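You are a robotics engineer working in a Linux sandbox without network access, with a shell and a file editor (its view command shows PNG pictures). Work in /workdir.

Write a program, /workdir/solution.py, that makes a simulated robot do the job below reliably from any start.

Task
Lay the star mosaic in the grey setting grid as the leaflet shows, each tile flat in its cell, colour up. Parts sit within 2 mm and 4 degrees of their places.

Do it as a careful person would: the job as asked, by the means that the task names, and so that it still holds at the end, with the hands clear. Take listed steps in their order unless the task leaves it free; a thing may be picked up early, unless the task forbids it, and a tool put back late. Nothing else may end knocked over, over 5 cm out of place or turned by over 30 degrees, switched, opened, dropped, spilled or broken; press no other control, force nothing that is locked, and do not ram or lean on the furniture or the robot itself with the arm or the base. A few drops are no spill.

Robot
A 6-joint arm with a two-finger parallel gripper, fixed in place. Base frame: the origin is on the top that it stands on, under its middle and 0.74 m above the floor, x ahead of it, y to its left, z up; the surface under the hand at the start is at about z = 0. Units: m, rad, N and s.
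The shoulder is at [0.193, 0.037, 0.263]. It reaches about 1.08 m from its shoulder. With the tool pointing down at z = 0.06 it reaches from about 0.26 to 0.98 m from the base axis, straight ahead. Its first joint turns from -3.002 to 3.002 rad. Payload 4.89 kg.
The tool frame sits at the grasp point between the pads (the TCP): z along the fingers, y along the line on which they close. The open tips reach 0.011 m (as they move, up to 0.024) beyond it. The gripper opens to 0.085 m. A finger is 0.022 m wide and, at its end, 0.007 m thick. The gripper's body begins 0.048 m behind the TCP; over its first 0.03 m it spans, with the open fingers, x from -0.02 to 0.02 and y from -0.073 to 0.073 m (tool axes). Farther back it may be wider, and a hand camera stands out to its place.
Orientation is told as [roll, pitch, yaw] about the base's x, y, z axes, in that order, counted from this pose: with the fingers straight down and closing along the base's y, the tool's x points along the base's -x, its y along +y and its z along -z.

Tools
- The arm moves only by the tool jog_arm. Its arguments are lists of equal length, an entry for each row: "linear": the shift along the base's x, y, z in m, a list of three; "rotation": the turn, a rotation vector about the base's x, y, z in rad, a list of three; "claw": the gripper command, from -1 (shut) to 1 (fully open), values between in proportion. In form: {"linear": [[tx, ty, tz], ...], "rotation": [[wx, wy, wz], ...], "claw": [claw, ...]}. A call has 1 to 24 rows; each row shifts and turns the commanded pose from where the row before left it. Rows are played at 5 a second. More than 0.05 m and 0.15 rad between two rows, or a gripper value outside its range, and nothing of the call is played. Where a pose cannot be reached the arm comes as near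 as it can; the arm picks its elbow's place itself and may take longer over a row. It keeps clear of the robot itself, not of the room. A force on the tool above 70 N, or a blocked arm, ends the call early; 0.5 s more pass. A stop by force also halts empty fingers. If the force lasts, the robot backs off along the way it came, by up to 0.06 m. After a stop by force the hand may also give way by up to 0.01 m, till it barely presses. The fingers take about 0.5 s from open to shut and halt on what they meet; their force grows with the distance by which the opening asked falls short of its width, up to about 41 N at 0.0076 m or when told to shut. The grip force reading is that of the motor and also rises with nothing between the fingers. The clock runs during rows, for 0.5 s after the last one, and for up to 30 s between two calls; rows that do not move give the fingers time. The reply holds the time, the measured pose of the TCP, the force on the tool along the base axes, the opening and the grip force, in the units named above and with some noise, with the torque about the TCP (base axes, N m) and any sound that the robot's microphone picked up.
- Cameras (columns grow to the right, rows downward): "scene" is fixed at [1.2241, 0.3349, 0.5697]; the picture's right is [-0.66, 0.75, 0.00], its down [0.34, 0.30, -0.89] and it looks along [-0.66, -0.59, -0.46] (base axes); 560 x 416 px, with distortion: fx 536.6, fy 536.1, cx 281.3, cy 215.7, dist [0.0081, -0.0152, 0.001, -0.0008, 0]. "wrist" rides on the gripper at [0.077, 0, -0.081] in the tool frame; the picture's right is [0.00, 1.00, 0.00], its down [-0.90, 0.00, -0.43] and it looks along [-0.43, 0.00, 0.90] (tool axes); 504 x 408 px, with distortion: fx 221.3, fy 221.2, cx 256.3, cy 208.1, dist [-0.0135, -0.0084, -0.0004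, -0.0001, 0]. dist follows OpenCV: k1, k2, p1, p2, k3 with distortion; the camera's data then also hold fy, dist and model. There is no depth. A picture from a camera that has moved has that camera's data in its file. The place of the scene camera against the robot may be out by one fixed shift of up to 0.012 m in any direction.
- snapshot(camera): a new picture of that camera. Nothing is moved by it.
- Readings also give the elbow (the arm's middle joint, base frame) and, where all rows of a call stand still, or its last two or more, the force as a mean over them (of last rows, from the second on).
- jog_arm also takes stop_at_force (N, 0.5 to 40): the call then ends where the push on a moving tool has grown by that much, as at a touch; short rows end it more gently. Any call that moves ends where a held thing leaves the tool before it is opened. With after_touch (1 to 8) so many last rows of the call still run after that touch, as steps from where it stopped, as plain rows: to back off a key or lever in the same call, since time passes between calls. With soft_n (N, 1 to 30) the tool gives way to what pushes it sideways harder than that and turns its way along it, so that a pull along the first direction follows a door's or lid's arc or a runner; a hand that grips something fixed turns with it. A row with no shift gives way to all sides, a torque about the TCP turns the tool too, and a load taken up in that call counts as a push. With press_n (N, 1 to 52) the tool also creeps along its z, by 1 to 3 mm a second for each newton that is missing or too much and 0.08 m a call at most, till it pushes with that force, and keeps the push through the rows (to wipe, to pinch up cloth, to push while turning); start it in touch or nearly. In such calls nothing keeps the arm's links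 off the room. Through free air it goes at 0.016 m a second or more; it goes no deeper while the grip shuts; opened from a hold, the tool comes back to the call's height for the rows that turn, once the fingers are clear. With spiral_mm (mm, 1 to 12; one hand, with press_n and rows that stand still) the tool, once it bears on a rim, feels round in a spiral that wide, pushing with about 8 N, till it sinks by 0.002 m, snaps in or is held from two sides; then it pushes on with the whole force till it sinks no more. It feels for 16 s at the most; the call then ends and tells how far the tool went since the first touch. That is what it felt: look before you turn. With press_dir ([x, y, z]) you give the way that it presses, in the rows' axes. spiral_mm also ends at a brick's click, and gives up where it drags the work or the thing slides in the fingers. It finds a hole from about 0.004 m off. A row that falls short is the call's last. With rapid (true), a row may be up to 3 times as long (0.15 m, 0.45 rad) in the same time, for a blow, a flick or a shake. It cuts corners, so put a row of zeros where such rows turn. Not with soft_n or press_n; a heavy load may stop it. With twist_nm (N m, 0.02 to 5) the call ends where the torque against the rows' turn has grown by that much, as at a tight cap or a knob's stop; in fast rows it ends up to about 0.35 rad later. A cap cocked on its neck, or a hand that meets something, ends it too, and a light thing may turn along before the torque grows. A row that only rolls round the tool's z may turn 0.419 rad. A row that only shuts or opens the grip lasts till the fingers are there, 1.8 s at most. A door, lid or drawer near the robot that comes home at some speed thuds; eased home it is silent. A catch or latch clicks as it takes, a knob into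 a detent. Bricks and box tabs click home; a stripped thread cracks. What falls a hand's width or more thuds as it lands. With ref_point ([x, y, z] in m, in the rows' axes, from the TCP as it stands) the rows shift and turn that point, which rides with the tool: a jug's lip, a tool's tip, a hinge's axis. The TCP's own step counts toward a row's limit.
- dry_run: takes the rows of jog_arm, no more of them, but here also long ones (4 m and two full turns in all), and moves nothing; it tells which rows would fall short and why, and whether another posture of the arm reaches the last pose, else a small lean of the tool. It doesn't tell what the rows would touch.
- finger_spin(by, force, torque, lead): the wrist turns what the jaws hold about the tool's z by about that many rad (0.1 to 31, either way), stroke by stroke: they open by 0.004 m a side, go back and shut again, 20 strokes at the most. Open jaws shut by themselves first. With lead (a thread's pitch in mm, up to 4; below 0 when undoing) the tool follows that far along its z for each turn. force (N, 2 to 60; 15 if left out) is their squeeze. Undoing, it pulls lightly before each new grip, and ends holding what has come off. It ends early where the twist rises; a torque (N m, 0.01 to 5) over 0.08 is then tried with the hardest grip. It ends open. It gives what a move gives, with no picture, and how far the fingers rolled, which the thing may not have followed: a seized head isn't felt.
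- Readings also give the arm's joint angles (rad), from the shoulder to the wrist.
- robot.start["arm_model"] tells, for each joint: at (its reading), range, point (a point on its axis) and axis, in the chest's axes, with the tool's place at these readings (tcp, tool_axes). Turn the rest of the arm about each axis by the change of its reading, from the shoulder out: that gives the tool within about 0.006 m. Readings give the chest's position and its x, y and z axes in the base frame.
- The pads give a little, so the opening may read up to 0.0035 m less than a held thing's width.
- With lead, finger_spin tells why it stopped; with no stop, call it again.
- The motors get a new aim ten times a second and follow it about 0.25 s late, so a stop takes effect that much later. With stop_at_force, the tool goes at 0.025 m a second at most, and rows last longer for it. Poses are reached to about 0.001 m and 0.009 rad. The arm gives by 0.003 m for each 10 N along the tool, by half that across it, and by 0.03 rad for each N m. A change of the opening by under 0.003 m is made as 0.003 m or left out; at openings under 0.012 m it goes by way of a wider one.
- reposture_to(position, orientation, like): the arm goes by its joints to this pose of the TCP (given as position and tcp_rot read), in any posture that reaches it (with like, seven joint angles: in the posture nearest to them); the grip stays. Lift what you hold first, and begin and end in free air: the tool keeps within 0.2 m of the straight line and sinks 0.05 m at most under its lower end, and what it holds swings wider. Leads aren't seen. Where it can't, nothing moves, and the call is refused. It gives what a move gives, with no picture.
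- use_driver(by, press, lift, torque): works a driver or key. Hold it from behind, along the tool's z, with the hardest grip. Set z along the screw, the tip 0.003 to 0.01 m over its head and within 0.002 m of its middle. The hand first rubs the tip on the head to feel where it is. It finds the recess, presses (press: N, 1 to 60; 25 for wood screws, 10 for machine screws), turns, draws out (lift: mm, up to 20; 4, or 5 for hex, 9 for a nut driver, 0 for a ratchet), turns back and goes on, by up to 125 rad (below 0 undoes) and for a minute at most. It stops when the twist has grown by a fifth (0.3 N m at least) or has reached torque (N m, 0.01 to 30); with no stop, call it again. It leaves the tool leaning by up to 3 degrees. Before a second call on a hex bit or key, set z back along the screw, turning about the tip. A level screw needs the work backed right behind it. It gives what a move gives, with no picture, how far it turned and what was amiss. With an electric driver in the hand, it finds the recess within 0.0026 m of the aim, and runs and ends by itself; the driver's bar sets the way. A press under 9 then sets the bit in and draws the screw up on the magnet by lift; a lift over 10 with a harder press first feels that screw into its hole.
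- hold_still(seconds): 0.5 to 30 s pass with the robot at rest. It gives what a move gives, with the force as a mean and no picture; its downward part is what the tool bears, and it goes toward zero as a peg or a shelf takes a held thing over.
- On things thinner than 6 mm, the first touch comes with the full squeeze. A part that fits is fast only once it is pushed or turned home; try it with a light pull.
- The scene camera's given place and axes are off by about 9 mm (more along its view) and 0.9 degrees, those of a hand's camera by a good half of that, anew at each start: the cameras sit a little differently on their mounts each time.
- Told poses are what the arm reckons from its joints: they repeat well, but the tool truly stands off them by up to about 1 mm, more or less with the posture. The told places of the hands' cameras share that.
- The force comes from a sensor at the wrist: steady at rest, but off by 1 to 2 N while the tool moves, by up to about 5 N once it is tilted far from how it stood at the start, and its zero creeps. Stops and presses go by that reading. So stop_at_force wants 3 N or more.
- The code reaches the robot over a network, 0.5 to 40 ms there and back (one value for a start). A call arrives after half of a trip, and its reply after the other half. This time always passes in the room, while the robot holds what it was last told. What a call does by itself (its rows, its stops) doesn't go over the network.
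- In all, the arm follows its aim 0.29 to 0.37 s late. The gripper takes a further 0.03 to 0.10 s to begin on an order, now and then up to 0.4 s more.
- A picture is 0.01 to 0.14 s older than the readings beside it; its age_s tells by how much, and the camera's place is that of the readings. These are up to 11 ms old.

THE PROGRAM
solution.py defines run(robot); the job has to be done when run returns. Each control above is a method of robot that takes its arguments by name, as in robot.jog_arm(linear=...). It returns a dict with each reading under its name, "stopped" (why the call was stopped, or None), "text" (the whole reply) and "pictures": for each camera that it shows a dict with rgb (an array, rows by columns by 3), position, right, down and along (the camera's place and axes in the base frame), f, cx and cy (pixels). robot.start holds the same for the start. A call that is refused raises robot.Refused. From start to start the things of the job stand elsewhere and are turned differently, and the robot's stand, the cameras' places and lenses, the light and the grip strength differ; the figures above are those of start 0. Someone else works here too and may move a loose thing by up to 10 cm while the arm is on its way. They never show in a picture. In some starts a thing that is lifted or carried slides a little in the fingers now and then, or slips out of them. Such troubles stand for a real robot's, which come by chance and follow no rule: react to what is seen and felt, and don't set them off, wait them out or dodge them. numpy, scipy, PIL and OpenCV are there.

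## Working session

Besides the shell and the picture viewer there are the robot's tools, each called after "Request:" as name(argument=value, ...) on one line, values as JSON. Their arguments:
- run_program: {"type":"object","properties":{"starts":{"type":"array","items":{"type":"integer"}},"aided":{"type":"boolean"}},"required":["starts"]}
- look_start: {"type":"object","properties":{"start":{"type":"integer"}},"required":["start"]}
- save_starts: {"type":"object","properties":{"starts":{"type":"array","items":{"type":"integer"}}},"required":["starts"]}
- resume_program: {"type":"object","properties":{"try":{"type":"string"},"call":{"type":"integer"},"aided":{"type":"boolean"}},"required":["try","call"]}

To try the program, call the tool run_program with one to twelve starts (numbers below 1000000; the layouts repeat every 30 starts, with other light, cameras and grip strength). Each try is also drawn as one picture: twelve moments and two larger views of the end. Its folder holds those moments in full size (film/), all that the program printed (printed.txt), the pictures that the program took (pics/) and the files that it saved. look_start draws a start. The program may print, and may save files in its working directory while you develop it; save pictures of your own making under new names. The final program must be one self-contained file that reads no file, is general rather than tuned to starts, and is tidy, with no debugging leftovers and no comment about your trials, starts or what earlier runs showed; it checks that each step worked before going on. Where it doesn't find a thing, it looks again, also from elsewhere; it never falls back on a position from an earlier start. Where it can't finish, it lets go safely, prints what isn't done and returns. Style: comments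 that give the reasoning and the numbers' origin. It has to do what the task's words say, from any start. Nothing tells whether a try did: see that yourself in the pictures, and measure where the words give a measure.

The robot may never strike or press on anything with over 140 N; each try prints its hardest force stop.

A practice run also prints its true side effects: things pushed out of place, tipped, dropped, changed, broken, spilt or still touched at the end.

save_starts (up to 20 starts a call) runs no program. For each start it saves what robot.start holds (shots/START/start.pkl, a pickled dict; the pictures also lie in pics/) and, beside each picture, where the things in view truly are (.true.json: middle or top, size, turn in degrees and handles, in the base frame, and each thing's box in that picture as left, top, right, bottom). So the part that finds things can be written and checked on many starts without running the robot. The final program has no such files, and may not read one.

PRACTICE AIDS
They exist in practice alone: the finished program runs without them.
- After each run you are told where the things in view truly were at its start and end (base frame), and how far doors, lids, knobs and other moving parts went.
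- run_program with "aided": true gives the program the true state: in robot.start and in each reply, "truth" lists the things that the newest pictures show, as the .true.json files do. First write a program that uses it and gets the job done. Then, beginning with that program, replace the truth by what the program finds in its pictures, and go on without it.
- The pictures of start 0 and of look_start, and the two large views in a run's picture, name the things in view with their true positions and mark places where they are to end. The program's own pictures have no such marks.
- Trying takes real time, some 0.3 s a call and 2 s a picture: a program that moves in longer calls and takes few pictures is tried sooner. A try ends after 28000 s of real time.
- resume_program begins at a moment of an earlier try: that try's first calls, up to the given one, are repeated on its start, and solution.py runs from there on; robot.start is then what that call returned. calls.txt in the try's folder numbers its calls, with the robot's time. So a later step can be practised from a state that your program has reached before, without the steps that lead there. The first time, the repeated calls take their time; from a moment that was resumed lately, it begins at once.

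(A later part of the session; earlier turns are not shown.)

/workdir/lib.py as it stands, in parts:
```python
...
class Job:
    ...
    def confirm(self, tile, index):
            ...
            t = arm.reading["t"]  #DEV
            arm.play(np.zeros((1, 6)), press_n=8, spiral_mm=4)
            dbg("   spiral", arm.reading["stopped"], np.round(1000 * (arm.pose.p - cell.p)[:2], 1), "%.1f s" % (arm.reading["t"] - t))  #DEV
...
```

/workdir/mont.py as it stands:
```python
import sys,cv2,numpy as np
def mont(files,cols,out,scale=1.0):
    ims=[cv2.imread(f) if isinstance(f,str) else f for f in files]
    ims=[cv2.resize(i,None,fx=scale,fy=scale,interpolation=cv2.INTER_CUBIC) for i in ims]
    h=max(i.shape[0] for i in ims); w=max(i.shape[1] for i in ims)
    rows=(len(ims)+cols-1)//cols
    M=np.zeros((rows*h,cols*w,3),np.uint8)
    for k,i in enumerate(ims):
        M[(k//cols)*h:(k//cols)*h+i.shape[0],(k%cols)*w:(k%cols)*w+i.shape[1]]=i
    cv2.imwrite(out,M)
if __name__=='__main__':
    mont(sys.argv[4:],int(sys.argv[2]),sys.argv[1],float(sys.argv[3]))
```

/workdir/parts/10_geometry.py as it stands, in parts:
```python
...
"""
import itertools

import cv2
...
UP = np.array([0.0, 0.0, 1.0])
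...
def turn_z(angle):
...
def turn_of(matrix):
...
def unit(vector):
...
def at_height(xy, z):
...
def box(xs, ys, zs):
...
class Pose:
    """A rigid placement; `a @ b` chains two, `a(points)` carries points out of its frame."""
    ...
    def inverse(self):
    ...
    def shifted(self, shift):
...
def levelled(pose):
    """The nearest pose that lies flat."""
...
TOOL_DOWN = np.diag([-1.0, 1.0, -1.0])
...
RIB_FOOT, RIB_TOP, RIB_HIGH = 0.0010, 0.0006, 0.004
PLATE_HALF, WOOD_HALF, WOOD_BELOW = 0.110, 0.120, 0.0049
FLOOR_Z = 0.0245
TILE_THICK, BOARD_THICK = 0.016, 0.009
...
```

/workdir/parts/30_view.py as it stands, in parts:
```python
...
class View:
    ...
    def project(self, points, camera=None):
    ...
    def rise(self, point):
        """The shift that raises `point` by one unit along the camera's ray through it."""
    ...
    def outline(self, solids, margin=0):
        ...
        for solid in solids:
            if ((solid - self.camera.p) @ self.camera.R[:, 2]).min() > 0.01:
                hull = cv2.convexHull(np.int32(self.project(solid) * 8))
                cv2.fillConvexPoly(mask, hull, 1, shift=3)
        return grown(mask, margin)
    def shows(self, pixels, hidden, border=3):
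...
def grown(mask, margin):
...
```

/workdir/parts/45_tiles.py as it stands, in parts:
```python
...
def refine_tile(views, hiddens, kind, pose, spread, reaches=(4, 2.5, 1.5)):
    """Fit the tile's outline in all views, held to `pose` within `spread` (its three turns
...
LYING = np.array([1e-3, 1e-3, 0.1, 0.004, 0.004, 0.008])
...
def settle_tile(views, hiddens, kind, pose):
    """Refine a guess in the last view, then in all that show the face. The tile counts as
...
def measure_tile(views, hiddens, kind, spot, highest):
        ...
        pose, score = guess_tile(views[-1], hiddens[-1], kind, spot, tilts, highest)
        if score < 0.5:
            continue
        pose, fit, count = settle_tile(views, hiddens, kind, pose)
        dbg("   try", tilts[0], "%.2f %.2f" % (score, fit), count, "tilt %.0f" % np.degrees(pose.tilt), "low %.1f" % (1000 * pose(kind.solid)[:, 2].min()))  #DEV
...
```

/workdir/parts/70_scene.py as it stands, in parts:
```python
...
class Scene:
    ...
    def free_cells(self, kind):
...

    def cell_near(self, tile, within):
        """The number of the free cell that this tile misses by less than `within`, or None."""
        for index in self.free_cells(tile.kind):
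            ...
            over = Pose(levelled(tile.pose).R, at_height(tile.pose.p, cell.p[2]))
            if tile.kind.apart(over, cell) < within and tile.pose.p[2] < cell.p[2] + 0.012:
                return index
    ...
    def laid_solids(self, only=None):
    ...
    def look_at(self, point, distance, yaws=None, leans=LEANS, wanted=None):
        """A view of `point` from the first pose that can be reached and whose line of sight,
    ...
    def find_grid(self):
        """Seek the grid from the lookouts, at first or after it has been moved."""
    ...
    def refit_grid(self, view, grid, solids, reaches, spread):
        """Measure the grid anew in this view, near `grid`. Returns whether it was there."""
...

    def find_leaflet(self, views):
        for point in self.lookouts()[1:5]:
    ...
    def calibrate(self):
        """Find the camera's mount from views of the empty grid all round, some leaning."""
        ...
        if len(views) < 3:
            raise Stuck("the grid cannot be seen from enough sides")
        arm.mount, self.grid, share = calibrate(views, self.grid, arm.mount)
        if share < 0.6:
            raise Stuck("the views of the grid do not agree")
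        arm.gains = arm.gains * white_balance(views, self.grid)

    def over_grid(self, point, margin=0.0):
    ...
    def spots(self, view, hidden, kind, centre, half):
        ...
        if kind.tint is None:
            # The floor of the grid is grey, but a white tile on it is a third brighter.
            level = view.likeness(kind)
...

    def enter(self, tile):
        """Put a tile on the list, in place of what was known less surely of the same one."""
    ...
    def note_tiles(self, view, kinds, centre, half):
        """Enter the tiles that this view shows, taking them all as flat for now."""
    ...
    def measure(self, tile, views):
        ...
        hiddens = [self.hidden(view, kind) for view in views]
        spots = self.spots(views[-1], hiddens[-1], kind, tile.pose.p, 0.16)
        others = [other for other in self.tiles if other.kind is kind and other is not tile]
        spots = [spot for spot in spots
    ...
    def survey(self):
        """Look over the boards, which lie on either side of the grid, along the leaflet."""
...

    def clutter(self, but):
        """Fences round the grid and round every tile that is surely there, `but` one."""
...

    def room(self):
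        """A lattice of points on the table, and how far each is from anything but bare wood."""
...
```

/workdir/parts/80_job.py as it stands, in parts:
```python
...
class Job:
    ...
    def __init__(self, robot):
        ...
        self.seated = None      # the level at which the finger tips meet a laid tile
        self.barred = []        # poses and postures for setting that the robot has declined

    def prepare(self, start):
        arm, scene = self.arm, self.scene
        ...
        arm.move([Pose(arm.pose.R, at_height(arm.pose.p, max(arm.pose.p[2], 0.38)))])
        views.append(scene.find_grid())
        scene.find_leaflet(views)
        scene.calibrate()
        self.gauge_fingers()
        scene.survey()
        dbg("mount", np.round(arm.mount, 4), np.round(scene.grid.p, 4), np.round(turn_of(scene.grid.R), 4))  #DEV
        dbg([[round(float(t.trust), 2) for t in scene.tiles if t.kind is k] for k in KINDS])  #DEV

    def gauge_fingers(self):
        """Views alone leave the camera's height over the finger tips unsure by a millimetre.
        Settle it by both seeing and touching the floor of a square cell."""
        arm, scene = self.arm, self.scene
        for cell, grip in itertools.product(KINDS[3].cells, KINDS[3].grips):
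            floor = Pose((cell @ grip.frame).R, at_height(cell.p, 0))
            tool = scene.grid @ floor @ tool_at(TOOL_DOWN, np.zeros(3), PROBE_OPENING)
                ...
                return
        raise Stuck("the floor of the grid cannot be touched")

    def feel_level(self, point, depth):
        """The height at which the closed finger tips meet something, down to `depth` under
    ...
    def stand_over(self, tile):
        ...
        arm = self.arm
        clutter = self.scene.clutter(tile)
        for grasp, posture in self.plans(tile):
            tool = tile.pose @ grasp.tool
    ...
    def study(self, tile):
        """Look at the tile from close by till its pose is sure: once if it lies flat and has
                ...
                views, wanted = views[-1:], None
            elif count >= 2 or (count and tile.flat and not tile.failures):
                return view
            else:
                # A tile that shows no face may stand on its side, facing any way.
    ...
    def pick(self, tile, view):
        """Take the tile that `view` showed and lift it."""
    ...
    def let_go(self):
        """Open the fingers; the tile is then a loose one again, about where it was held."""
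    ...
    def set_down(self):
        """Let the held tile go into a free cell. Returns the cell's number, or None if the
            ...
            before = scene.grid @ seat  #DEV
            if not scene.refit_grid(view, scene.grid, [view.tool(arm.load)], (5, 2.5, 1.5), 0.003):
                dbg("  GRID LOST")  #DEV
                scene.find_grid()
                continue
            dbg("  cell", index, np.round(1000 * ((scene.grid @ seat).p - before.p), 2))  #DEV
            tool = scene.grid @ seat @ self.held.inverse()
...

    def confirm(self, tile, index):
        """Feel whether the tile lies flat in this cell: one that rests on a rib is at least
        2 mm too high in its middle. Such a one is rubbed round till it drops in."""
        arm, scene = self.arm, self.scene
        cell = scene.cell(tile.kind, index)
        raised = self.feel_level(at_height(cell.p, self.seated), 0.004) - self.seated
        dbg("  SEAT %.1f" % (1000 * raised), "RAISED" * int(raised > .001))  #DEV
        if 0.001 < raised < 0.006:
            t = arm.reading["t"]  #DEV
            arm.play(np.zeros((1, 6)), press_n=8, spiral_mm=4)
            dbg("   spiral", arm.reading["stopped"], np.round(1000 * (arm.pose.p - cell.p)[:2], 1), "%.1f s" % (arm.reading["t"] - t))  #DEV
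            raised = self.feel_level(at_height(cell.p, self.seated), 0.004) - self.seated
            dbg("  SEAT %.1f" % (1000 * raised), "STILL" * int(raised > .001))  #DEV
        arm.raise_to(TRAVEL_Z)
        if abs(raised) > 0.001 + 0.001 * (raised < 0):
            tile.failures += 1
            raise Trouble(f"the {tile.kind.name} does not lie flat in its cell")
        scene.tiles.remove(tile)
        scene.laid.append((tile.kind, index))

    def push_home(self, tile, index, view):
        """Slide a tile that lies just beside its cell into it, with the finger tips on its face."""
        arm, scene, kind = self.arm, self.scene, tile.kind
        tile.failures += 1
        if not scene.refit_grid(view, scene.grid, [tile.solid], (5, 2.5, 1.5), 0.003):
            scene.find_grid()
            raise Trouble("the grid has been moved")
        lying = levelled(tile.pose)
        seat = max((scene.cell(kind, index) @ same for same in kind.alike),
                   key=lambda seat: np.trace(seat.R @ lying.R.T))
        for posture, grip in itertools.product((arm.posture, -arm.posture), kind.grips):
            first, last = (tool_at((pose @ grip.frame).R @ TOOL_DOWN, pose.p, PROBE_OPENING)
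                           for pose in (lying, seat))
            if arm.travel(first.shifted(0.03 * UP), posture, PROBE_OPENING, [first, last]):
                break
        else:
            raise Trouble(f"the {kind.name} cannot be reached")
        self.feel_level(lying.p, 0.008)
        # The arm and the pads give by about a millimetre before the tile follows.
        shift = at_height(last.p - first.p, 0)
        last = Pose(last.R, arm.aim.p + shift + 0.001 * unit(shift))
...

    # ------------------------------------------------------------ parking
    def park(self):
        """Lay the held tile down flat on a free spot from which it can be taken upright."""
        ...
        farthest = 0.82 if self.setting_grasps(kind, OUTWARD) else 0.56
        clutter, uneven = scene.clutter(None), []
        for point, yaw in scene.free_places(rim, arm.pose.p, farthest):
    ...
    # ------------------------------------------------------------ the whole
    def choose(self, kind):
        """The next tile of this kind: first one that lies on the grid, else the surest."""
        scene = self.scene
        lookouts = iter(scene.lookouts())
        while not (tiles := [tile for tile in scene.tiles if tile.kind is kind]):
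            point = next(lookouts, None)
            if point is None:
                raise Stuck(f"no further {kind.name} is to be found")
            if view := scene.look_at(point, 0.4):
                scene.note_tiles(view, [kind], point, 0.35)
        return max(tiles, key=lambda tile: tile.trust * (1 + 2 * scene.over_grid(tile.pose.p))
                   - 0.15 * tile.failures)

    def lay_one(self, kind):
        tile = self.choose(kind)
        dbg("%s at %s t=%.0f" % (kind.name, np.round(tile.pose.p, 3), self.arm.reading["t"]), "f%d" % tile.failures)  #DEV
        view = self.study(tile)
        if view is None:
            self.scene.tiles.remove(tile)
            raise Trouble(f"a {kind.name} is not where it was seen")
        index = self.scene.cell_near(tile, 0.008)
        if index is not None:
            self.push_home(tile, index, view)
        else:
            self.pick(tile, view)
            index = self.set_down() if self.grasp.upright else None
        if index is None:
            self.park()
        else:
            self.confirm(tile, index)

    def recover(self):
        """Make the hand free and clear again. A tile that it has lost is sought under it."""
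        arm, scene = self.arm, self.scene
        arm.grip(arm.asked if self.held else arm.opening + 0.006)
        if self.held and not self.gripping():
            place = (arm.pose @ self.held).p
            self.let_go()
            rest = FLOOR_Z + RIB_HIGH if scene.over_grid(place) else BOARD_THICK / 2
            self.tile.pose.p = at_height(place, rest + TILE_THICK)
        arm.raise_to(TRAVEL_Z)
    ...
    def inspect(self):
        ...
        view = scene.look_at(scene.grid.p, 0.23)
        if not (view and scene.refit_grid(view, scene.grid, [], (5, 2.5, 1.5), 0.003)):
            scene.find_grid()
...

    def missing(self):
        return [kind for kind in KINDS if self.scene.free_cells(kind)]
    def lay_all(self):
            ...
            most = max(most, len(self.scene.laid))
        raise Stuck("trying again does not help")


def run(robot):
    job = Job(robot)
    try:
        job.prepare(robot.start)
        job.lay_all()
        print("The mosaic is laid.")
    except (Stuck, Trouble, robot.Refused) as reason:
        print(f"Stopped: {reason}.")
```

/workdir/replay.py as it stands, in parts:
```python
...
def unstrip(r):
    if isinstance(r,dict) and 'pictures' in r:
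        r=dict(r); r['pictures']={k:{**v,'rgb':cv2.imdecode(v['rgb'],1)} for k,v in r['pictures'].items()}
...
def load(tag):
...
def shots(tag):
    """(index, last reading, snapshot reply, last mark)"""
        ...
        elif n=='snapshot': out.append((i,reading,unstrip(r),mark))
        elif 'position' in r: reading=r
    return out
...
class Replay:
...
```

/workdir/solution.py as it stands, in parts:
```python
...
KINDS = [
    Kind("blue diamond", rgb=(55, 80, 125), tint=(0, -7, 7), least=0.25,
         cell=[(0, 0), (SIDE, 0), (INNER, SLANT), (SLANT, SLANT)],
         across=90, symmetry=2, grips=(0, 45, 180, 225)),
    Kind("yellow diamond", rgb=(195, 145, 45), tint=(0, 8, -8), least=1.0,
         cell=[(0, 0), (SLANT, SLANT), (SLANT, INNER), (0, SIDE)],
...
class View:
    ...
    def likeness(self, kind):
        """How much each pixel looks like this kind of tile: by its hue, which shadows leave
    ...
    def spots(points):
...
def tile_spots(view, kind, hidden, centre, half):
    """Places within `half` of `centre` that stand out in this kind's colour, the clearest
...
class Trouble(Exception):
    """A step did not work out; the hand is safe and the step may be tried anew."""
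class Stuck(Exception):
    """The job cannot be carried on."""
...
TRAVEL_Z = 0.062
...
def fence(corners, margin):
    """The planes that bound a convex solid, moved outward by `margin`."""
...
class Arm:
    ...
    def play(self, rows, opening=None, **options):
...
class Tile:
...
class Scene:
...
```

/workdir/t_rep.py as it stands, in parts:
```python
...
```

View /workdir/runs/016_start30/film.png

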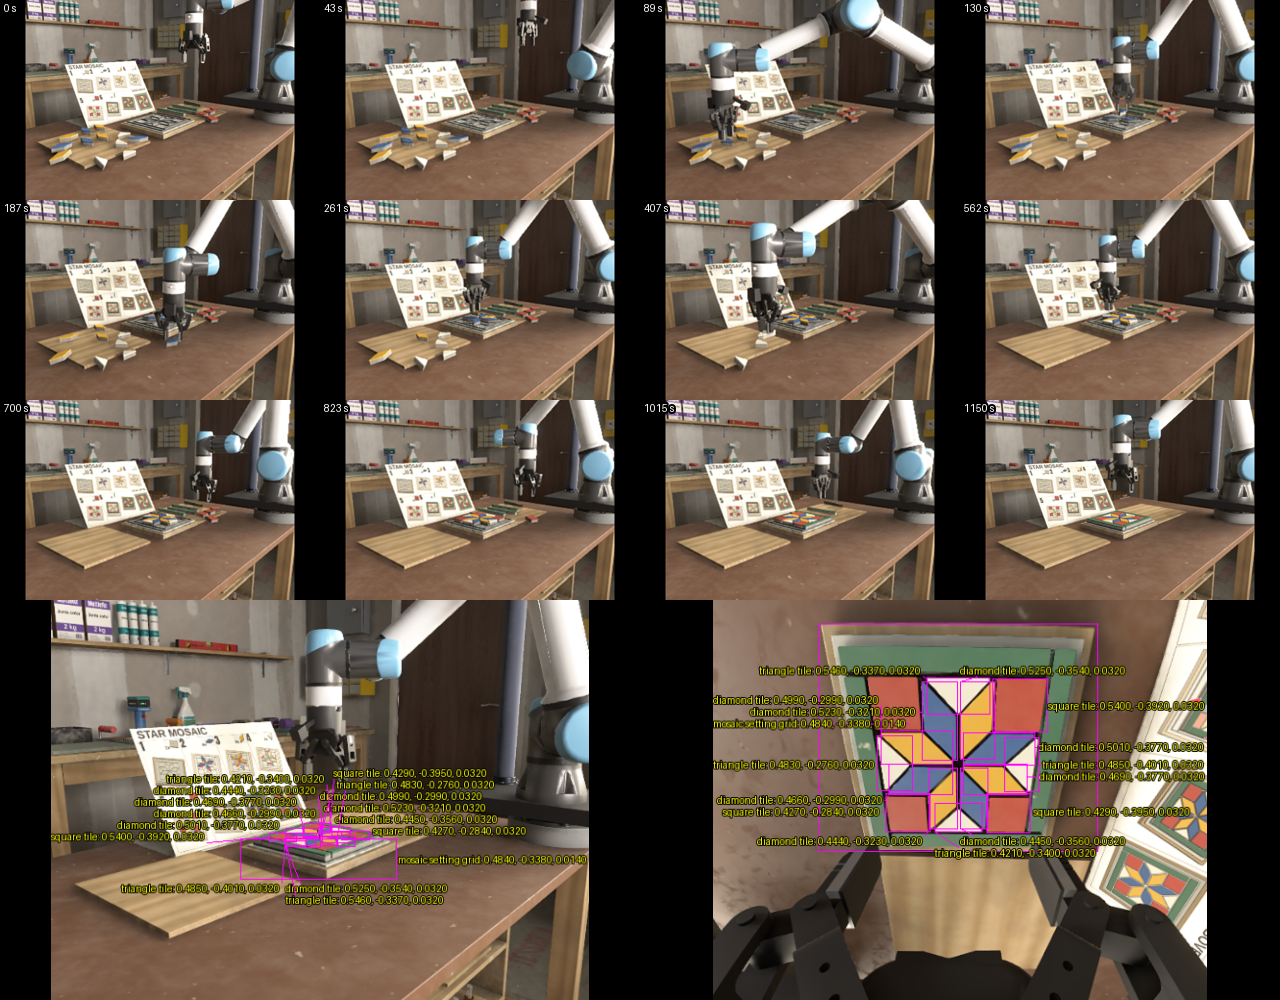

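```bash
cd /workdir && n=$(grep -n STILL runs/016_start30/dbg.txt | cut -d: -f1); sed -n "$n,+62p" runs/016_start30/dbg.txt | cut -c1-100 | sed 's/  */ /g' | tr '\n' ';' | sed 's/white triangle at/\nWT/g'; python - <<'E'
from replay import *
from mont import mont
S=shots('016')
L=[(k,r,s) for k,(i,r,s,m) in enumerate(S) if 585<r['t']<700]
print([(k,round(r['t'])) for k,r,s in L])
mont([s['pictures']['wrist']['rgb'][20:330,100:410,::-1] for k,r,s in L[:8]],4,'v/z.png',1.2)
log=load('016')
for i,(n,kw,r) in enumerate(log):
    if 'spiral_mm' in kw: print(i,log[i-1][2]['position'],r['text'][:600].replace('\n',' | '))
E
```

```text
 SEAT 4.0 STILL;TROUBLE the white triangle does not lie flat in its cell;
WT [ 0.487 -0.4 0.044] t=562 f1; try 0.0 0.95 0.98 1 tilt 10 low 25.4; try 0.0 0.64 0.58 2 tilt 26 low 9.7; try 0.25 0.66 0.52 2 tilt 33 low 16.6; try 1.2 0.75 0.73 1 tilt 74 low 42.6; try 0.0 0.61 0.69 2 tilt 10 low -2.9; try 0.25 0.78 0.94 2 tilt 32 low 24.1; try 0.0 0.64 0.77 2 tilt 0 low 10.1; try 0.25 0.77 0.00 0 tilt 55 low 1.2; try 1.2 0.76 0.00 0 tilt 79 low 10.2; try 0.0 0.62 0.48 2 tilt 35 low 8.1; try 0.25 0.68 0.78 1 tilt 71 low 15.5; try 1.2 0.78 0.42 1 tilt 80 low 2.4; try 0.0 0.63 0.40 3 tilt 26 low 24.5; try 0.25 0.76 0.44 2 tilt 61 low 51.1; try 1.2 0.78 0.00 0 tilt 77 low 13.6; try 0.0 0.62 0.48 3 tilt 29 low 5.7; try 0.25 0.69 0.37 2 tilt 51 low 0.8; try 1.2 0.72 0.00 0 tilt 78 low 10.4; try 0.25 0.52 0.37 3 tilt 55 low 0.4; try 1.2 0.54 0.00 0 tilt 83 low 8.7; try 0.0 0.57 0.63 3 tilt 18 low 5.0; try 0.25 0.61 0.47 2 tilt 41 low -4.8; try 1.2 0.60 0.49 2 tilt 56 low -6.6; try 0.0 0.61 0.65 2 tilt 13 low -5.2; try 0.25 0.64 0.57 1 tilt 77 low 7.2; try 1.2 0.67 0.58 2 tilt 70 low 5.1;TROUBLE a white triangle cannot be reached;
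WT [ 0.351 -0.553 0.015] t=590 f2; try 0.0 0.61 0.65 1 tilt 35 low -11.9; try 0.25 0.67 0.62 1 tilt 66 low 9.7; try 1.2 0.65 0.63 1 tilt 89 low 2.0; try 0.0 0.62 0.64 2 tilt 30 low -14.9; try 0.25 0.66 0.50 2 tilt 63 low 5.9; try 1.2 0.67 0.47 2 tilt 90 low 11.7; try 0.0 0.68 0.60 2 tilt 37 low -1.7; try 0.25 0.56 0.40 2 tilt 64 low 1.0; try 1.2 0.61 0.00 0 tilt 87 low 6.2; try 0.0 0.51 0.47 2 tilt 28 low -12.4; try 0.25 0.69 0.73 2 tilt 60 low 2.6; try 1.2 0.67 0.55 1 tilt 71 low 4.5;TROUBLE a white triangle cannot be reached;
WT [ 0.298 -0.552 0.039] t=599 f3; try 0.0 0.52 0.57 1 tilt 7 low -5.3; try 0.25 0.64 0.75 1 tilt 81 low 2.1; try 1.2 0.65 0.74 1 tilt 70 low 1.9;TROUBLE a white triangle is not where it was seen;
WT [ 0.911 -0.272 0.017] t=603 f0; try 0.25 0.56 0.00 1 tilt 41 low 9.6; try 1.2 0.55 0.15 2 tilt 72 low 11.2;TROUBLE a white triangle is not where it was seen;
WT [ 0.894 -0.304 0.025] t=614 f0;TROUBLE a white triangle is not where it was seen;
WT [ 0.846 -0.299 0.025] t=634 f0; try 0.25 0.53 0.07 3 tilt 30 low 9.0; try 1.2 0.54 0.08 3 tilt 70 low 1.0;TROUBLE a white triangle is not where it was seen;
WT [ 0.486 -0.401 0.044] t=660 f0; try 0.0 0.96 0.98 1 tilt 9 low 25.7; try 0.0 0.61 0.55 2 tilt 12 low 16.7; try 0.25 0.75 0.74 1 tilt 74 low 42.6;[(50, 587), (51, 591), (52, 593), (53, 596), (54, 600), (55, 608), (56, 612), (57, 618), (58, 622), (59, 631), (60, 640), (61, 644), (62, 654), (63, 660), (64, 663), (65, 668), (66, 670), (67, 672), (68, 676), (69, 678), (70, 680), (71, 700)]
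238 [0.5234, -0.3538, 0.0676] t: 386.7 | position: [0.5277, -0.3535, 0.0638] | tcp_rot: [0.009, 0.007, 0.007] | wrist_force: [-2.2, 4.0, 7.2] | mean force: [-0.62, 0.12, 7.39] | wrist_torque: [0.03, 0.0, 0.03] | gripper_width: 0.0076 | grip_force: 0.5 | joint angles: [-0.878, 0.585, 0.0, 1.901, 2.475, 1.573, -0.885] | elbow: [0.2151, -0.1761, 0.618] | joints allow a turn about the tool's z of: [3.84, -2.094] | the tool went since the first touch: [0.0038, 0.0002, -0.0035] | chest position: [-0.0001, 0.0001, 0.2628] | chest axes: [[1.0, 0.0, 0.0001], [0.0, 1.0, -0.0001], [-0.0001, 0.0001, 1.0]]
341 [0.4853, -0.402, 0.0679] t: 555.0 | position: [0.485, -0.4039, 0.0687] | tcp_rot: [-0.001, -0.007, 3.131] | wrist_force: [0.3, 0.4, 1.4] | mean force: [-1.56, 0.71, 7.82] | wrist_torque: [-0.04, 0.03, 0.0] | gripper_width: 0.0085 | grip_force: 0.1 | joint angles: [-0.988, 0.574, 0.0, 1.904, 2.471, 1.576, 2.162] | elbow: [0.1931, -0.1888, 0.6199] | joints allow a turn about the tool's z of: [0.873, -5.236] | the tool went since the first touch: [0.0002, -0.0025, 0.0007] | chest position: [-0.0001, 0.0001, 0.2628] | chest axes: [[1.0, 0.0, 0.0001], [0.0, 1.0, -0.0001], [-0.0001, 0.0001, 1.0]] | stops so far: 1, the hardest at 70 N | stopped in row 2
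671 [0.573, -0.3258, 0.0662] t: 1053.8 | position: [0.5831, -0.324, 0.064] | tcp_rot: [-0.007, 0.007, -1.546] | wrist_force: [-1.6, 4.7, 5.9] | mean force: [-0.32, 1.57, 7.22] | wrist_torque: [-0.07, 0.0, -0.04] | gripper_width: 0.0071 | grip_force: 0.6 | joint angles: [-0.773, 0.63, 0.0, 1.812, 2.431, 1.573, 0.773] | elbow: [0.2438, -0.1699, 0.6059] | joints allow a turn about the tool's z of: [2.269, -3.84] | the tool went since the first touch: [0.01, 0.0018, -0.0024] | chest position: [-0.0001, 0.0001, 0.2628] | chest axes: [[1.0, 0.0, 0.0001], [0.0, 1.0, -0.0001], [-0.0001, 0.0001, 1.0]] | stops so far: 1, the hardest at 70 N
718 [0.4969, -0.4284, 0.0664] t: 1143.1 | position: [0.495, -0.43, 0.0638] | tcp_rot: [-0.005, -0.003, -3.106] | wrist_force: [-5.1, -0.7, 7.3] | mean force: [-1.09, 0.04, 6.92] | wrist_torque: [0.0, 0.03, 0.03] | gripper_width: 0.0071 | grip_force: 0.2 | joint angles: [-1.0, 0.623, 0.0, 1.826, 2.442, 1.571, 2.107] | elbow: [0.2, -0.2049, 0.608] | joints allow a turn about the tool's z of: [0.873, -5.061] | the tool went since the first touch: [-0.0017, -0.0014, -0.0023] | chest position: [-0.0001, 0.0001, 0.2628] | chest axes: [[1.0, 0.0, 0.0001], [0.0, 1.0, -0.0001], [-0.0001, 0.0001, 1.0]] | stops so far: 1, the hardest at 70 N
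```

View /workdir/v/z.png

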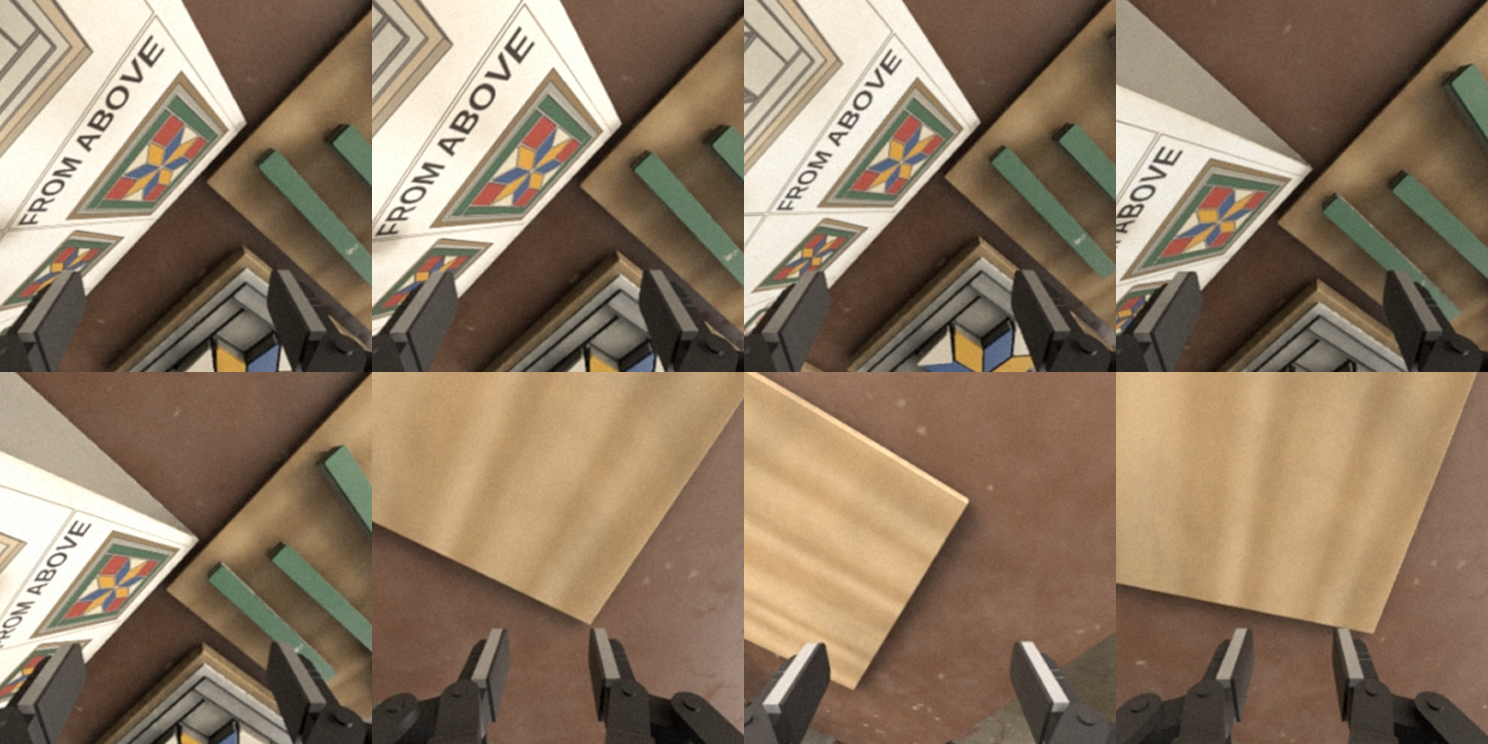

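```bash
cd /workdir && cat > hook.py <<'E'
"""replay a run with its own solution.py up to robot time T, returning the Job"""
import sys,glob,types,replay,numpy as np
def upto(tag,T,quiet=True,patch=None):
    src=open(glob.glob('/workdir/runs/%s*/solution.py'%tag)[0]).read()
    m=types.ModuleType('sol'); exec(compile(src,'sol','exec'),m.__dict__)
    m.dbg=(lambda *a:None) if quiet else print
    R=replay.Replay(tag); job=m.Job(R); views=[]
    look=m.Arm.look
    def hooked(self):
        v=look(self); v.t=self.reading['t']; views.append(v)
        if v.t>=T: raise replay.End('time')
        return v
    m.Arm.look=hooked
    try: job.prepare(R.start); job.lay_all()
    except replay.End as e: print(e)
    return m,job,views
E
cat > t_x.py <<'E'
from hook import *
import cv2,pickle
from mont import mont
m,job,views=upto('016',566)
sc=job.scene; kind=m.KINDS[2]; ims=[]
for v in views[-2:]:
    h=sc.hidden(v,kind); p=np.array([.487,-.4,.044])
    print(v.t,[(np.round(s[0][:2],3),round(float(s[1]),2),round(float(s[2]),2)) for s in m.tile_spots(v,kind,h,p,.16)][:8])
    print(len(sc.spots(v,h,kind,p,.16)))
    ims+=[np.uint8(np.clip(v.rgb[...,::-1],0,255)),cv2.cvtColor(np.uint8(np.clip(128+128*v.likeness(kind),0,255)*(1-.5*h)),cv2.COLOR_GRAY2BGR)]
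mont(ims,2,'v/z.png')
E
time python t_x.py
```

```text
time
564.1 [(array([ 0.482, -0.405]), -0.88, 0.64), (array([ 0.462, -0.427]), -0.88, 0.21), (array([ 0.422, -0.28 ]), -0.59, 0.43), (array([ 0.38 , -0.445]), -0.52, 0.43), (array([ 0.575, -0.277]), -0.39, 0.46), (array([ 0.547, -0.277]), -0.39, 0.44), (array([ 0.44, -0.56]), 0.1, 0.89), (array([ 0.437, -0.56 ]), 0.1, 0.89)]
11
569.4 [(array([ 0.487, -0.417]), -1.1, 0.64), (array([ 0.38 , -0.372]), -0.83, 0.43), (array([ 0.58 , -0.305]), -0.74, 0.34), (array([ 0.382, -0.445]), -0.38, 0.57), (array([ 0.527, -0.435]), -0.79, 0.14), (array([ 0.38 , -0.432]), -0.38, 0.51), (array([ 0.397, -0.417]), -0.38, 0.44), (array([ 0.397, -0.42 ]), -0.38, 0.44)]
2
real	0m19.393s
user	0m18.623s
sys	0m1.597s
```

View /workdir/v/z.png

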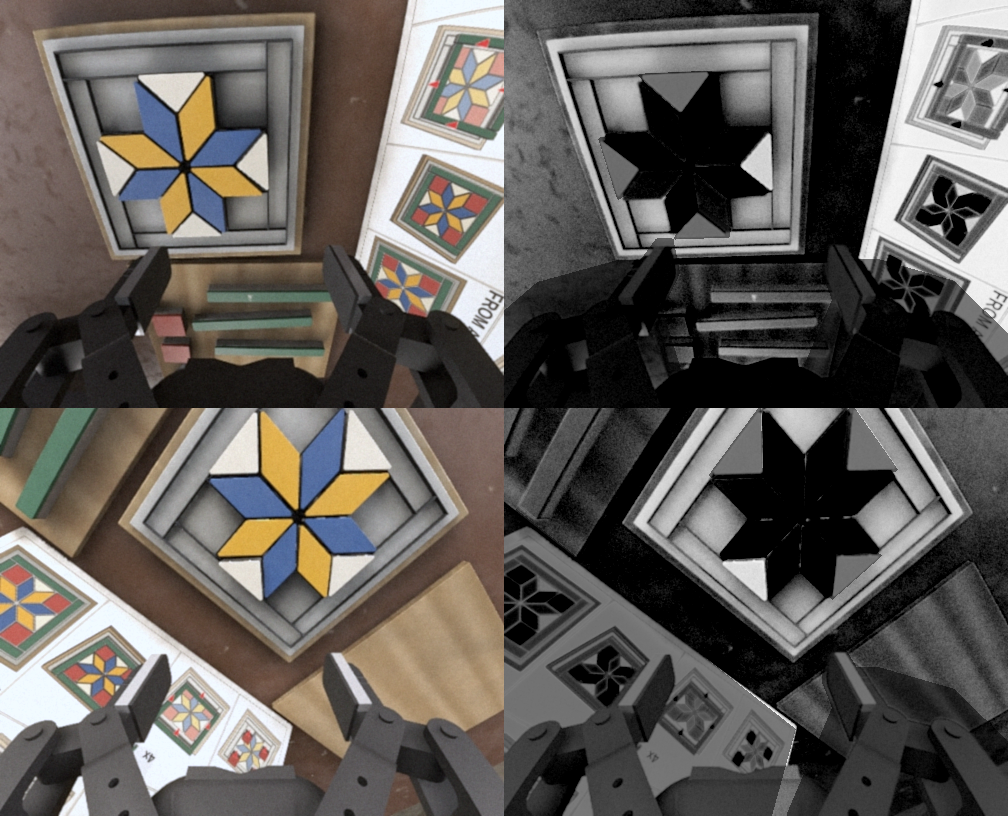

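```bash
cd /workdir
python - <<'E'
def edit(p,*pairs):
    p='/workdir/parts/'+p; s=open(p).read()
    for a,b in pairs:
        if isinstance(a,tuple): a=s[s.index(a[0]):s.index(a[1]) if a[1] else None]
        assert a in s,a
        s=s.replace(a,b)
    open(p,'w').write(s)
open('/workdir/ed.py','w').write('''def edit(p,*pairs):
    p='/workdir/parts/'+p; s=open(p).read()
    for a,b in pairs:
        if isinstance(a,tuple): a=s[s.index(a[0]):s.index(a[1],s.index(a[0])) if a[1] else None]
        assert s.count(a)==1,(s.count(a),a)
        s=s.replace(a,b)
    open(p,'w').write(s)
''')
edit('30_view.py',('''            if ((solid - self.camera.p) @ self.camera.R[:, 2]).min() > 0.01:
                hull = cv2.convexHull(np.int32(self.project(solid) * 8))
''','''            # What reaches behind the camera is cut off 30 mm ahead of it.
            depth = (solid - self.camera.p) @ self.camera.R[:, 2] - 0.03
            ahead, behind = np.flatnonzero(depth > 0), np.flatnonzero(depth <= 0)
            cuts = [solid[a] + (solid[b] - solid[a]) * depth[a] / (depth[a] - depth[b])
                    for a, b in itertools.product(ahead, behind)]
            if len(ahead):
                hull = cv2.convexHull(np.int32(self.project(np.vstack([solid[ahead], *cuts])) * 8))
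'''))
edit('45_tiles.py',('''        if score < 0.5:
            continue
''','''        dbg("   score %.2f" % score) if score < 0.78 else 0  #DEV
        if score < 0.78:
            continue
'''))
edit('70_scene.py',(('''            # The floor of the grid is grey''','''    def enter'''),'''            # A white tile on the grid has to stand out from its grey floor, by a sixth or more.
            corners = [cell.p * [1, 1, 0] for cell in KINDS[3].cells]
            pixels = view.project(self.grid(np.array(corners)))
            columns, rows = np.int32(pixels[view.shows(pixels, hidden)]).T
            levels = cv2.blur(view.likeness(kind), (5, 5))[rows, columns]
            floor = np.median(levels) if len(levels) else np.inf
            spots = [(point, floor - 0.1 if self.over_grid(point) else low, high)
                     for point, low, high in spots
                     if high > floor + 0.15 or not self.over_grid(point)]
        return spots

'''),
('''        spots = self.spots(views[-1], hiddens[-1], kind, tile.pose.p, 0.16)
''','''        if len(views) > 1 or self.over_grid(tile.pose.p):
            pose, fit, count = settle_tile(views, hiddens, kind, tile.pose)
            dbg("   follow %.2f" % fit, count, "tilt %.0f" % np.degrees(pose.tilt))  #DEV
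            if fit > 0.8 and tile.trust == 1:
                tile.pose = pose
                return count
        spots = self.spots(views[-1], hiddens[-1], kind, tile.pose.p, 0.16)
'''),
(('''    def clutter''','''    def room'''),'''    def clutter(self, loose):
        """Fences round the grid, the laid tiles and those of `loose` that are surely there."""
        span = (-WOOD_HALF, WOOD_HALF)
        solids = [self.grid(box(span, span, (-FLOOR_Z, RIB_HIGH)))] + self.laid_solids()
        return [fence(solid, 0.001)
                for solid in solids + [tile.solid for tile in loose if tile.trust > 0.5]]

'''),
('raise Stuck("the grid cannot be seen from enough sides")','raise Trouble("the grid cannot be seen from enough sides")'),
('''        arm.mount, self.grid, share = calibrate(views, self.grid, arm.mount)
        if share < 0.6:
            raise Stuck("the views of the grid do not agree")
''','''        mount, grid, share = calibrate(views, self.grid, arm.mount)
        dbg("calibrated", len(views), "%.2f" % share)  #DEV
        if share < 0.75:
            raise Trouble("the views of the grid do not agree")
        arm.mount, self.grid = mount, grid
'''),
('''    def cell_near(self, tile, within):
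        """The number of the free cell that this tile misses by less than `within`, or None."""''','''    def cell_near(self, tile):
        """The number of the free cell that this tile misses by less than 8 mm, or None."""'''),
('< within and','< 0.008 and'),
('''    def find_leaflet(self, views):''','''    def check_grid(self, view, solids=()):
        """Whether this close view shows the grid where it was; if not, it is sought anew."""
        if self.refit_grid(view, self.grid, list(solids), (5, 2.5, 1.5), 0.003):
            return True
        dbg("  GRID LOST")  #DEV
        self.find_grid()
        return False

    def find_leaflet(self, views):'''),
)
edit('80_job.py',
(('''        views.append(scene.find_grid())''','''        scene.survey()
        dbg("mount"'''),'''        views.append(scene.find_grid())
        scene.find_leaflet(views)
        for tries_left in (2, 1, 0):
            try:
                scene.calibrate()
                self.gauge_fingers()
                break
            except Trouble as trouble:
                dbg("TROUBLE", trouble)  #DEV
                if not tries_left:
                    raise Stuck(trouble)
                arm.raise_to(TRAVEL_Z)
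                scene.find_grid()
'''),
('raise Stuck("the floor of the grid cannot be touched")','raise Trouble("the floor of the grid cannot be touched")'),
('''        self.barred = []        # poses and postures for setting that the robot has declined
''','''        self.barred = []        # poses and postures for setting that the robot has declined
        self.looks = 0          # looks for a missing tile since the last one was laid
'''),
('''        clutter = self.scene.clutter(tile)
''','''        # A neighbour may have been moved; in the end only touch can rule a grasp out.
        clutter = self.scene.clutter([other for other in self.scene.tiles
                                      if other is not tile and tile.failures < 4])
'''),
('''            elif count >= 2 or (count and tile.flat and not tile.failures):
                return view
''','''            elif count >= 2 or count and (tile.flat and not tile.failures
                                          or scene.cell_near(tile) is not None):
                return view
'''),
('''            if not scene.refit_grid(view, scene.grid, [view.tool(arm.load)], (5, 2.5, 1.5), 0.003):
                dbg("  GRID LOST")  #DEV
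                scene.find_grid()
                continue
''','''            if not scene.check_grid(view, [view.tool(arm.load)]):
                continue
'''),
(('    def confirm','    # ------------------------------------------------------------ parking'),'''    def confirm(self, tile, index):
        """Feel whether the tile lies flat in this cell: one that rests on a rib is at least
        2 mm too high in its middle."""
        scene = self.scene
        middle = at_height(scene.cell(tile.kind, index).p, self.seated)
        raised = self.feel_level(middle, 0.004) - self.seated
        dbg("  SEAT %.1f" % (1000 * raised), "RAISED" * int(raised > .001))  #DEV
        self.arm.raise_to(TRAVEL_Z)
        if not -0.002 < raised < 0.001:
            raise Trouble(f"the {tile.kind.name} does not lie flat in its cell")
        scene.tiles.remove(tile)
        scene.laid.append((tile.kind, index))
        self.looks = 0

    def push_home(self, tile, index, view):
        """Slide a tile that lies just beside its cell into it, with the finger tips on its face."""
        arm, scene, kind = self.arm, self.scene, tile.kind
        tile.failures += 1
        if not scene.check_grid(view, [tile.solid]):
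            raise Trouble("the grid has been moved")
        lying = levelled(tile.pose)
        seat = max((scene.cell(kind, index) @ same for same in kind.alike),
                   key=lambda seat: np.trace(seat.R @ lying.R.T))
        for posture, grip in itertools.product((arm.posture, -arm.posture), kind.grips):
            tool = tool_at((lying @ grip.frame).R @ TOOL_DOWN, lying.p, PROBE_OPENING)
            if arm.travel(tool.shifted(0.04 * UP), posture, PROBE_OPENING, [tool]):
                break
        else:
            raise Trouble(f"the {kind.name} cannot be reached")
        level = self.feel_level(lying.p, lying.p[2] - self.seated + 0.004)
        if level < self.seated + 0.001:
            return
        # The tips, 11 mm to each side, meet a leaning face above its middle. It is the
        # tile's back that has to come over the cell.
        error = level - 0.011 * tile.pose.tilt - lying.p[2]
        back = tile.pose(-TILE_THICK * UP) + error * view.rise(lying.p)
        shift = at_height(seat.p - back, 0)
        twist = turn_of(seat.R @ lying.R.T)[2]
        dbg("  push", np.round(1000 * shift, 1), "%.1f deg" % np.degrees(twist), "level %.1f" % (1000 * (level - self.seated)))  #DEV
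        # The arm and the pads give by about a millimetre before the tile follows.
        target = Pose(turn_z(twist) @ arm.aim.R, arm.aim.p + shift + 0.001 * unit(shift))
        arm.play(np.vstack([np.zeros((4, 6)), arm.rows([arm.aim, target], 0.001, 0.02)]), press_n=8)

'''),
('scene.clutter(None)','scene.clutter(scene.tiles)'),
(('    def choose','    def recover'),'''    def choose(self, kind):
        """The next tile of this kind: first one that lies on the grid, else the surest.
        If none is known, go round the lookouts, twice at the most."""
        scene = self.scene
        while not (tiles := [tile for tile in scene.tiles if tile.kind is kind]):
            lookouts = scene.lookouts()
            if self.looks >= 2 * len(lookouts):
                raise Stuck(f"no further {kind.name} is to be found")
            point = lookouts[self.looks % len(lookouts)]
            self.looks += 1
            if view := scene.look_at(point, 0.4 if self.looks <= len(lookouts) else 0.3):
                scene.note_tiles(view, [kind], point, 0.35)
        return max(tiles, key=lambda tile: tile.trust * (1 + 2 * scene.over_grid(tile.pose.p))
                   - 0.15 * tile.failures)

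    def find(self, kind):
        """The next tile of this kind, measured, and the view of it."""
        while True:
            tile = self.choose(kind)
            dbg("%s at %s t=%.0f" % (kind.name, np.round(tile.pose.p, 3), self.arm.reading["t"]), "f%d" % tile.failures, "%.2f" % tile.trust)  #DEV
            if view := self.study(tile):
                return tile, view
            dbg("  GONE")  #DEV
            self.scene.tiles.remove(tile)

    def lay_one(self, kind):
        tile, view = self.find(kind)
        if tile.failures:
            self.scene.note_tiles(view, KINDS, tile.pose.p, 0.12)
        index = self.scene.cell_near(tile)
        if index is not None and tile.failures % 4 < 3:
            self.push_home(tile, index, view)
        else:
            self.pick(tile, view)
            index = self.set_down() if self.grasp.upright else None
        if index is None:
            self.park()
        else:
            self.confirm(tile, index)

'''),
(('''        if not (view and scene.refit_grid''','''    def missing'''),'''        if not (view and scene.check_grid(view)):
            raise Trouble("the mosaic is not to be seen where it was")
        for kind, index in list(scene.laid):
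            cell = scene.cell(kind, index)
            pose, fit = refine_tile([view], [grown(view.hand, 2)], kind, cell,
                                    LYING * [1, 1, 0.3, 0.5, 0.5, 0.01], (2.5, 1.5))
            off = cell.inverse() @ pose
            dbg("  inspect %s %d %.2f %.1f %.1f" % (kind.name[0], index, fit, 1000 * np.linalg.norm(off.p), np.degrees(turn_of(off.R)[2])))  #DEV
            # The task allows 2 mm and 4 degrees.
            if fit < 0.3 or np.linalg.norm(off.p) > 0.002 or abs(turn_of(off.R)[2]) > np.radians(4):
                scene.laid.remove((kind, index))
                scene.enter(Tile(kind, cell, 1.0))

'''),
(('''        raise Stuck("trying again''',None),'''        raise Stuck("trying again does not help")

    def give_up(self):
        """Leave the hand empty and clear: if there is no free spot, a held tile is lowered
        where it is till it rests on something."""
        arm = self.arm
        with contextlib.suppress(Trouble, Stuck, arm.robot.Refused):
            if self.seated:
                self.recover()
        with contextlib.suppress(Trouble, arm.robot.Refused):
            if self.held:
                drop = arm.aim(arm.load)[:, 2].min()
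                arm.feel(arm.aim.shifted(-drop * UP), slow=0.06)
                self.let_go()
            arm.raise_to(TRAVEL_Z)


def run(robot):
    job = Job(robot)
    try:
        job.prepare(robot.start)
        job.lay_all()
        print("The mosaic is laid.")
    except (Stuck, Trouble, robot.Refused) as reason:
        job.give_up()
        print(f"Stopped, as {reason}. Not laid:", ", ".join(
            f"{len(job.scene.free_cells(kind))} x {kind.name}" for kind in job.missing()) or "none")
'''),
)
edit('10_geometry.py',('import itertools\n','import contextlib\nimport itertools\n'))
E
sh build.sh; python t_rep.py 016 | tail -12
```

```text
   try 1.2 0.99 0.51 2 tilt 39 low 3.0
  felt 1.6 top 15.8 fit 0.63
  grip up 1 cost 0.00 0.0297 19.6 [0.1 0.3 0.4] tilt 0
  held 0.85 [1.09 0.35 0.01] -1.8 loose 0.88 [ 0.1  0.  -0. ] [ 0.6  1.8 -0.2]
  cell 3 [-0.05  0.53  0.3 ]
  stop True [ 1.07 -2.41  4.19] -21.7
  SEAT 3.1 RAISED
TROUBLE the arm did not get through: None
TROUBLE the arm did not get through: None
TROUBLE the arm did not get through: stopped in row 7: the force on the tool changed by as much as was asked; the commanded pose now lies on the row's line, as far along as the tool got
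TROUBLE the arm did not get through: None
diverged at 243: jog_arm
```

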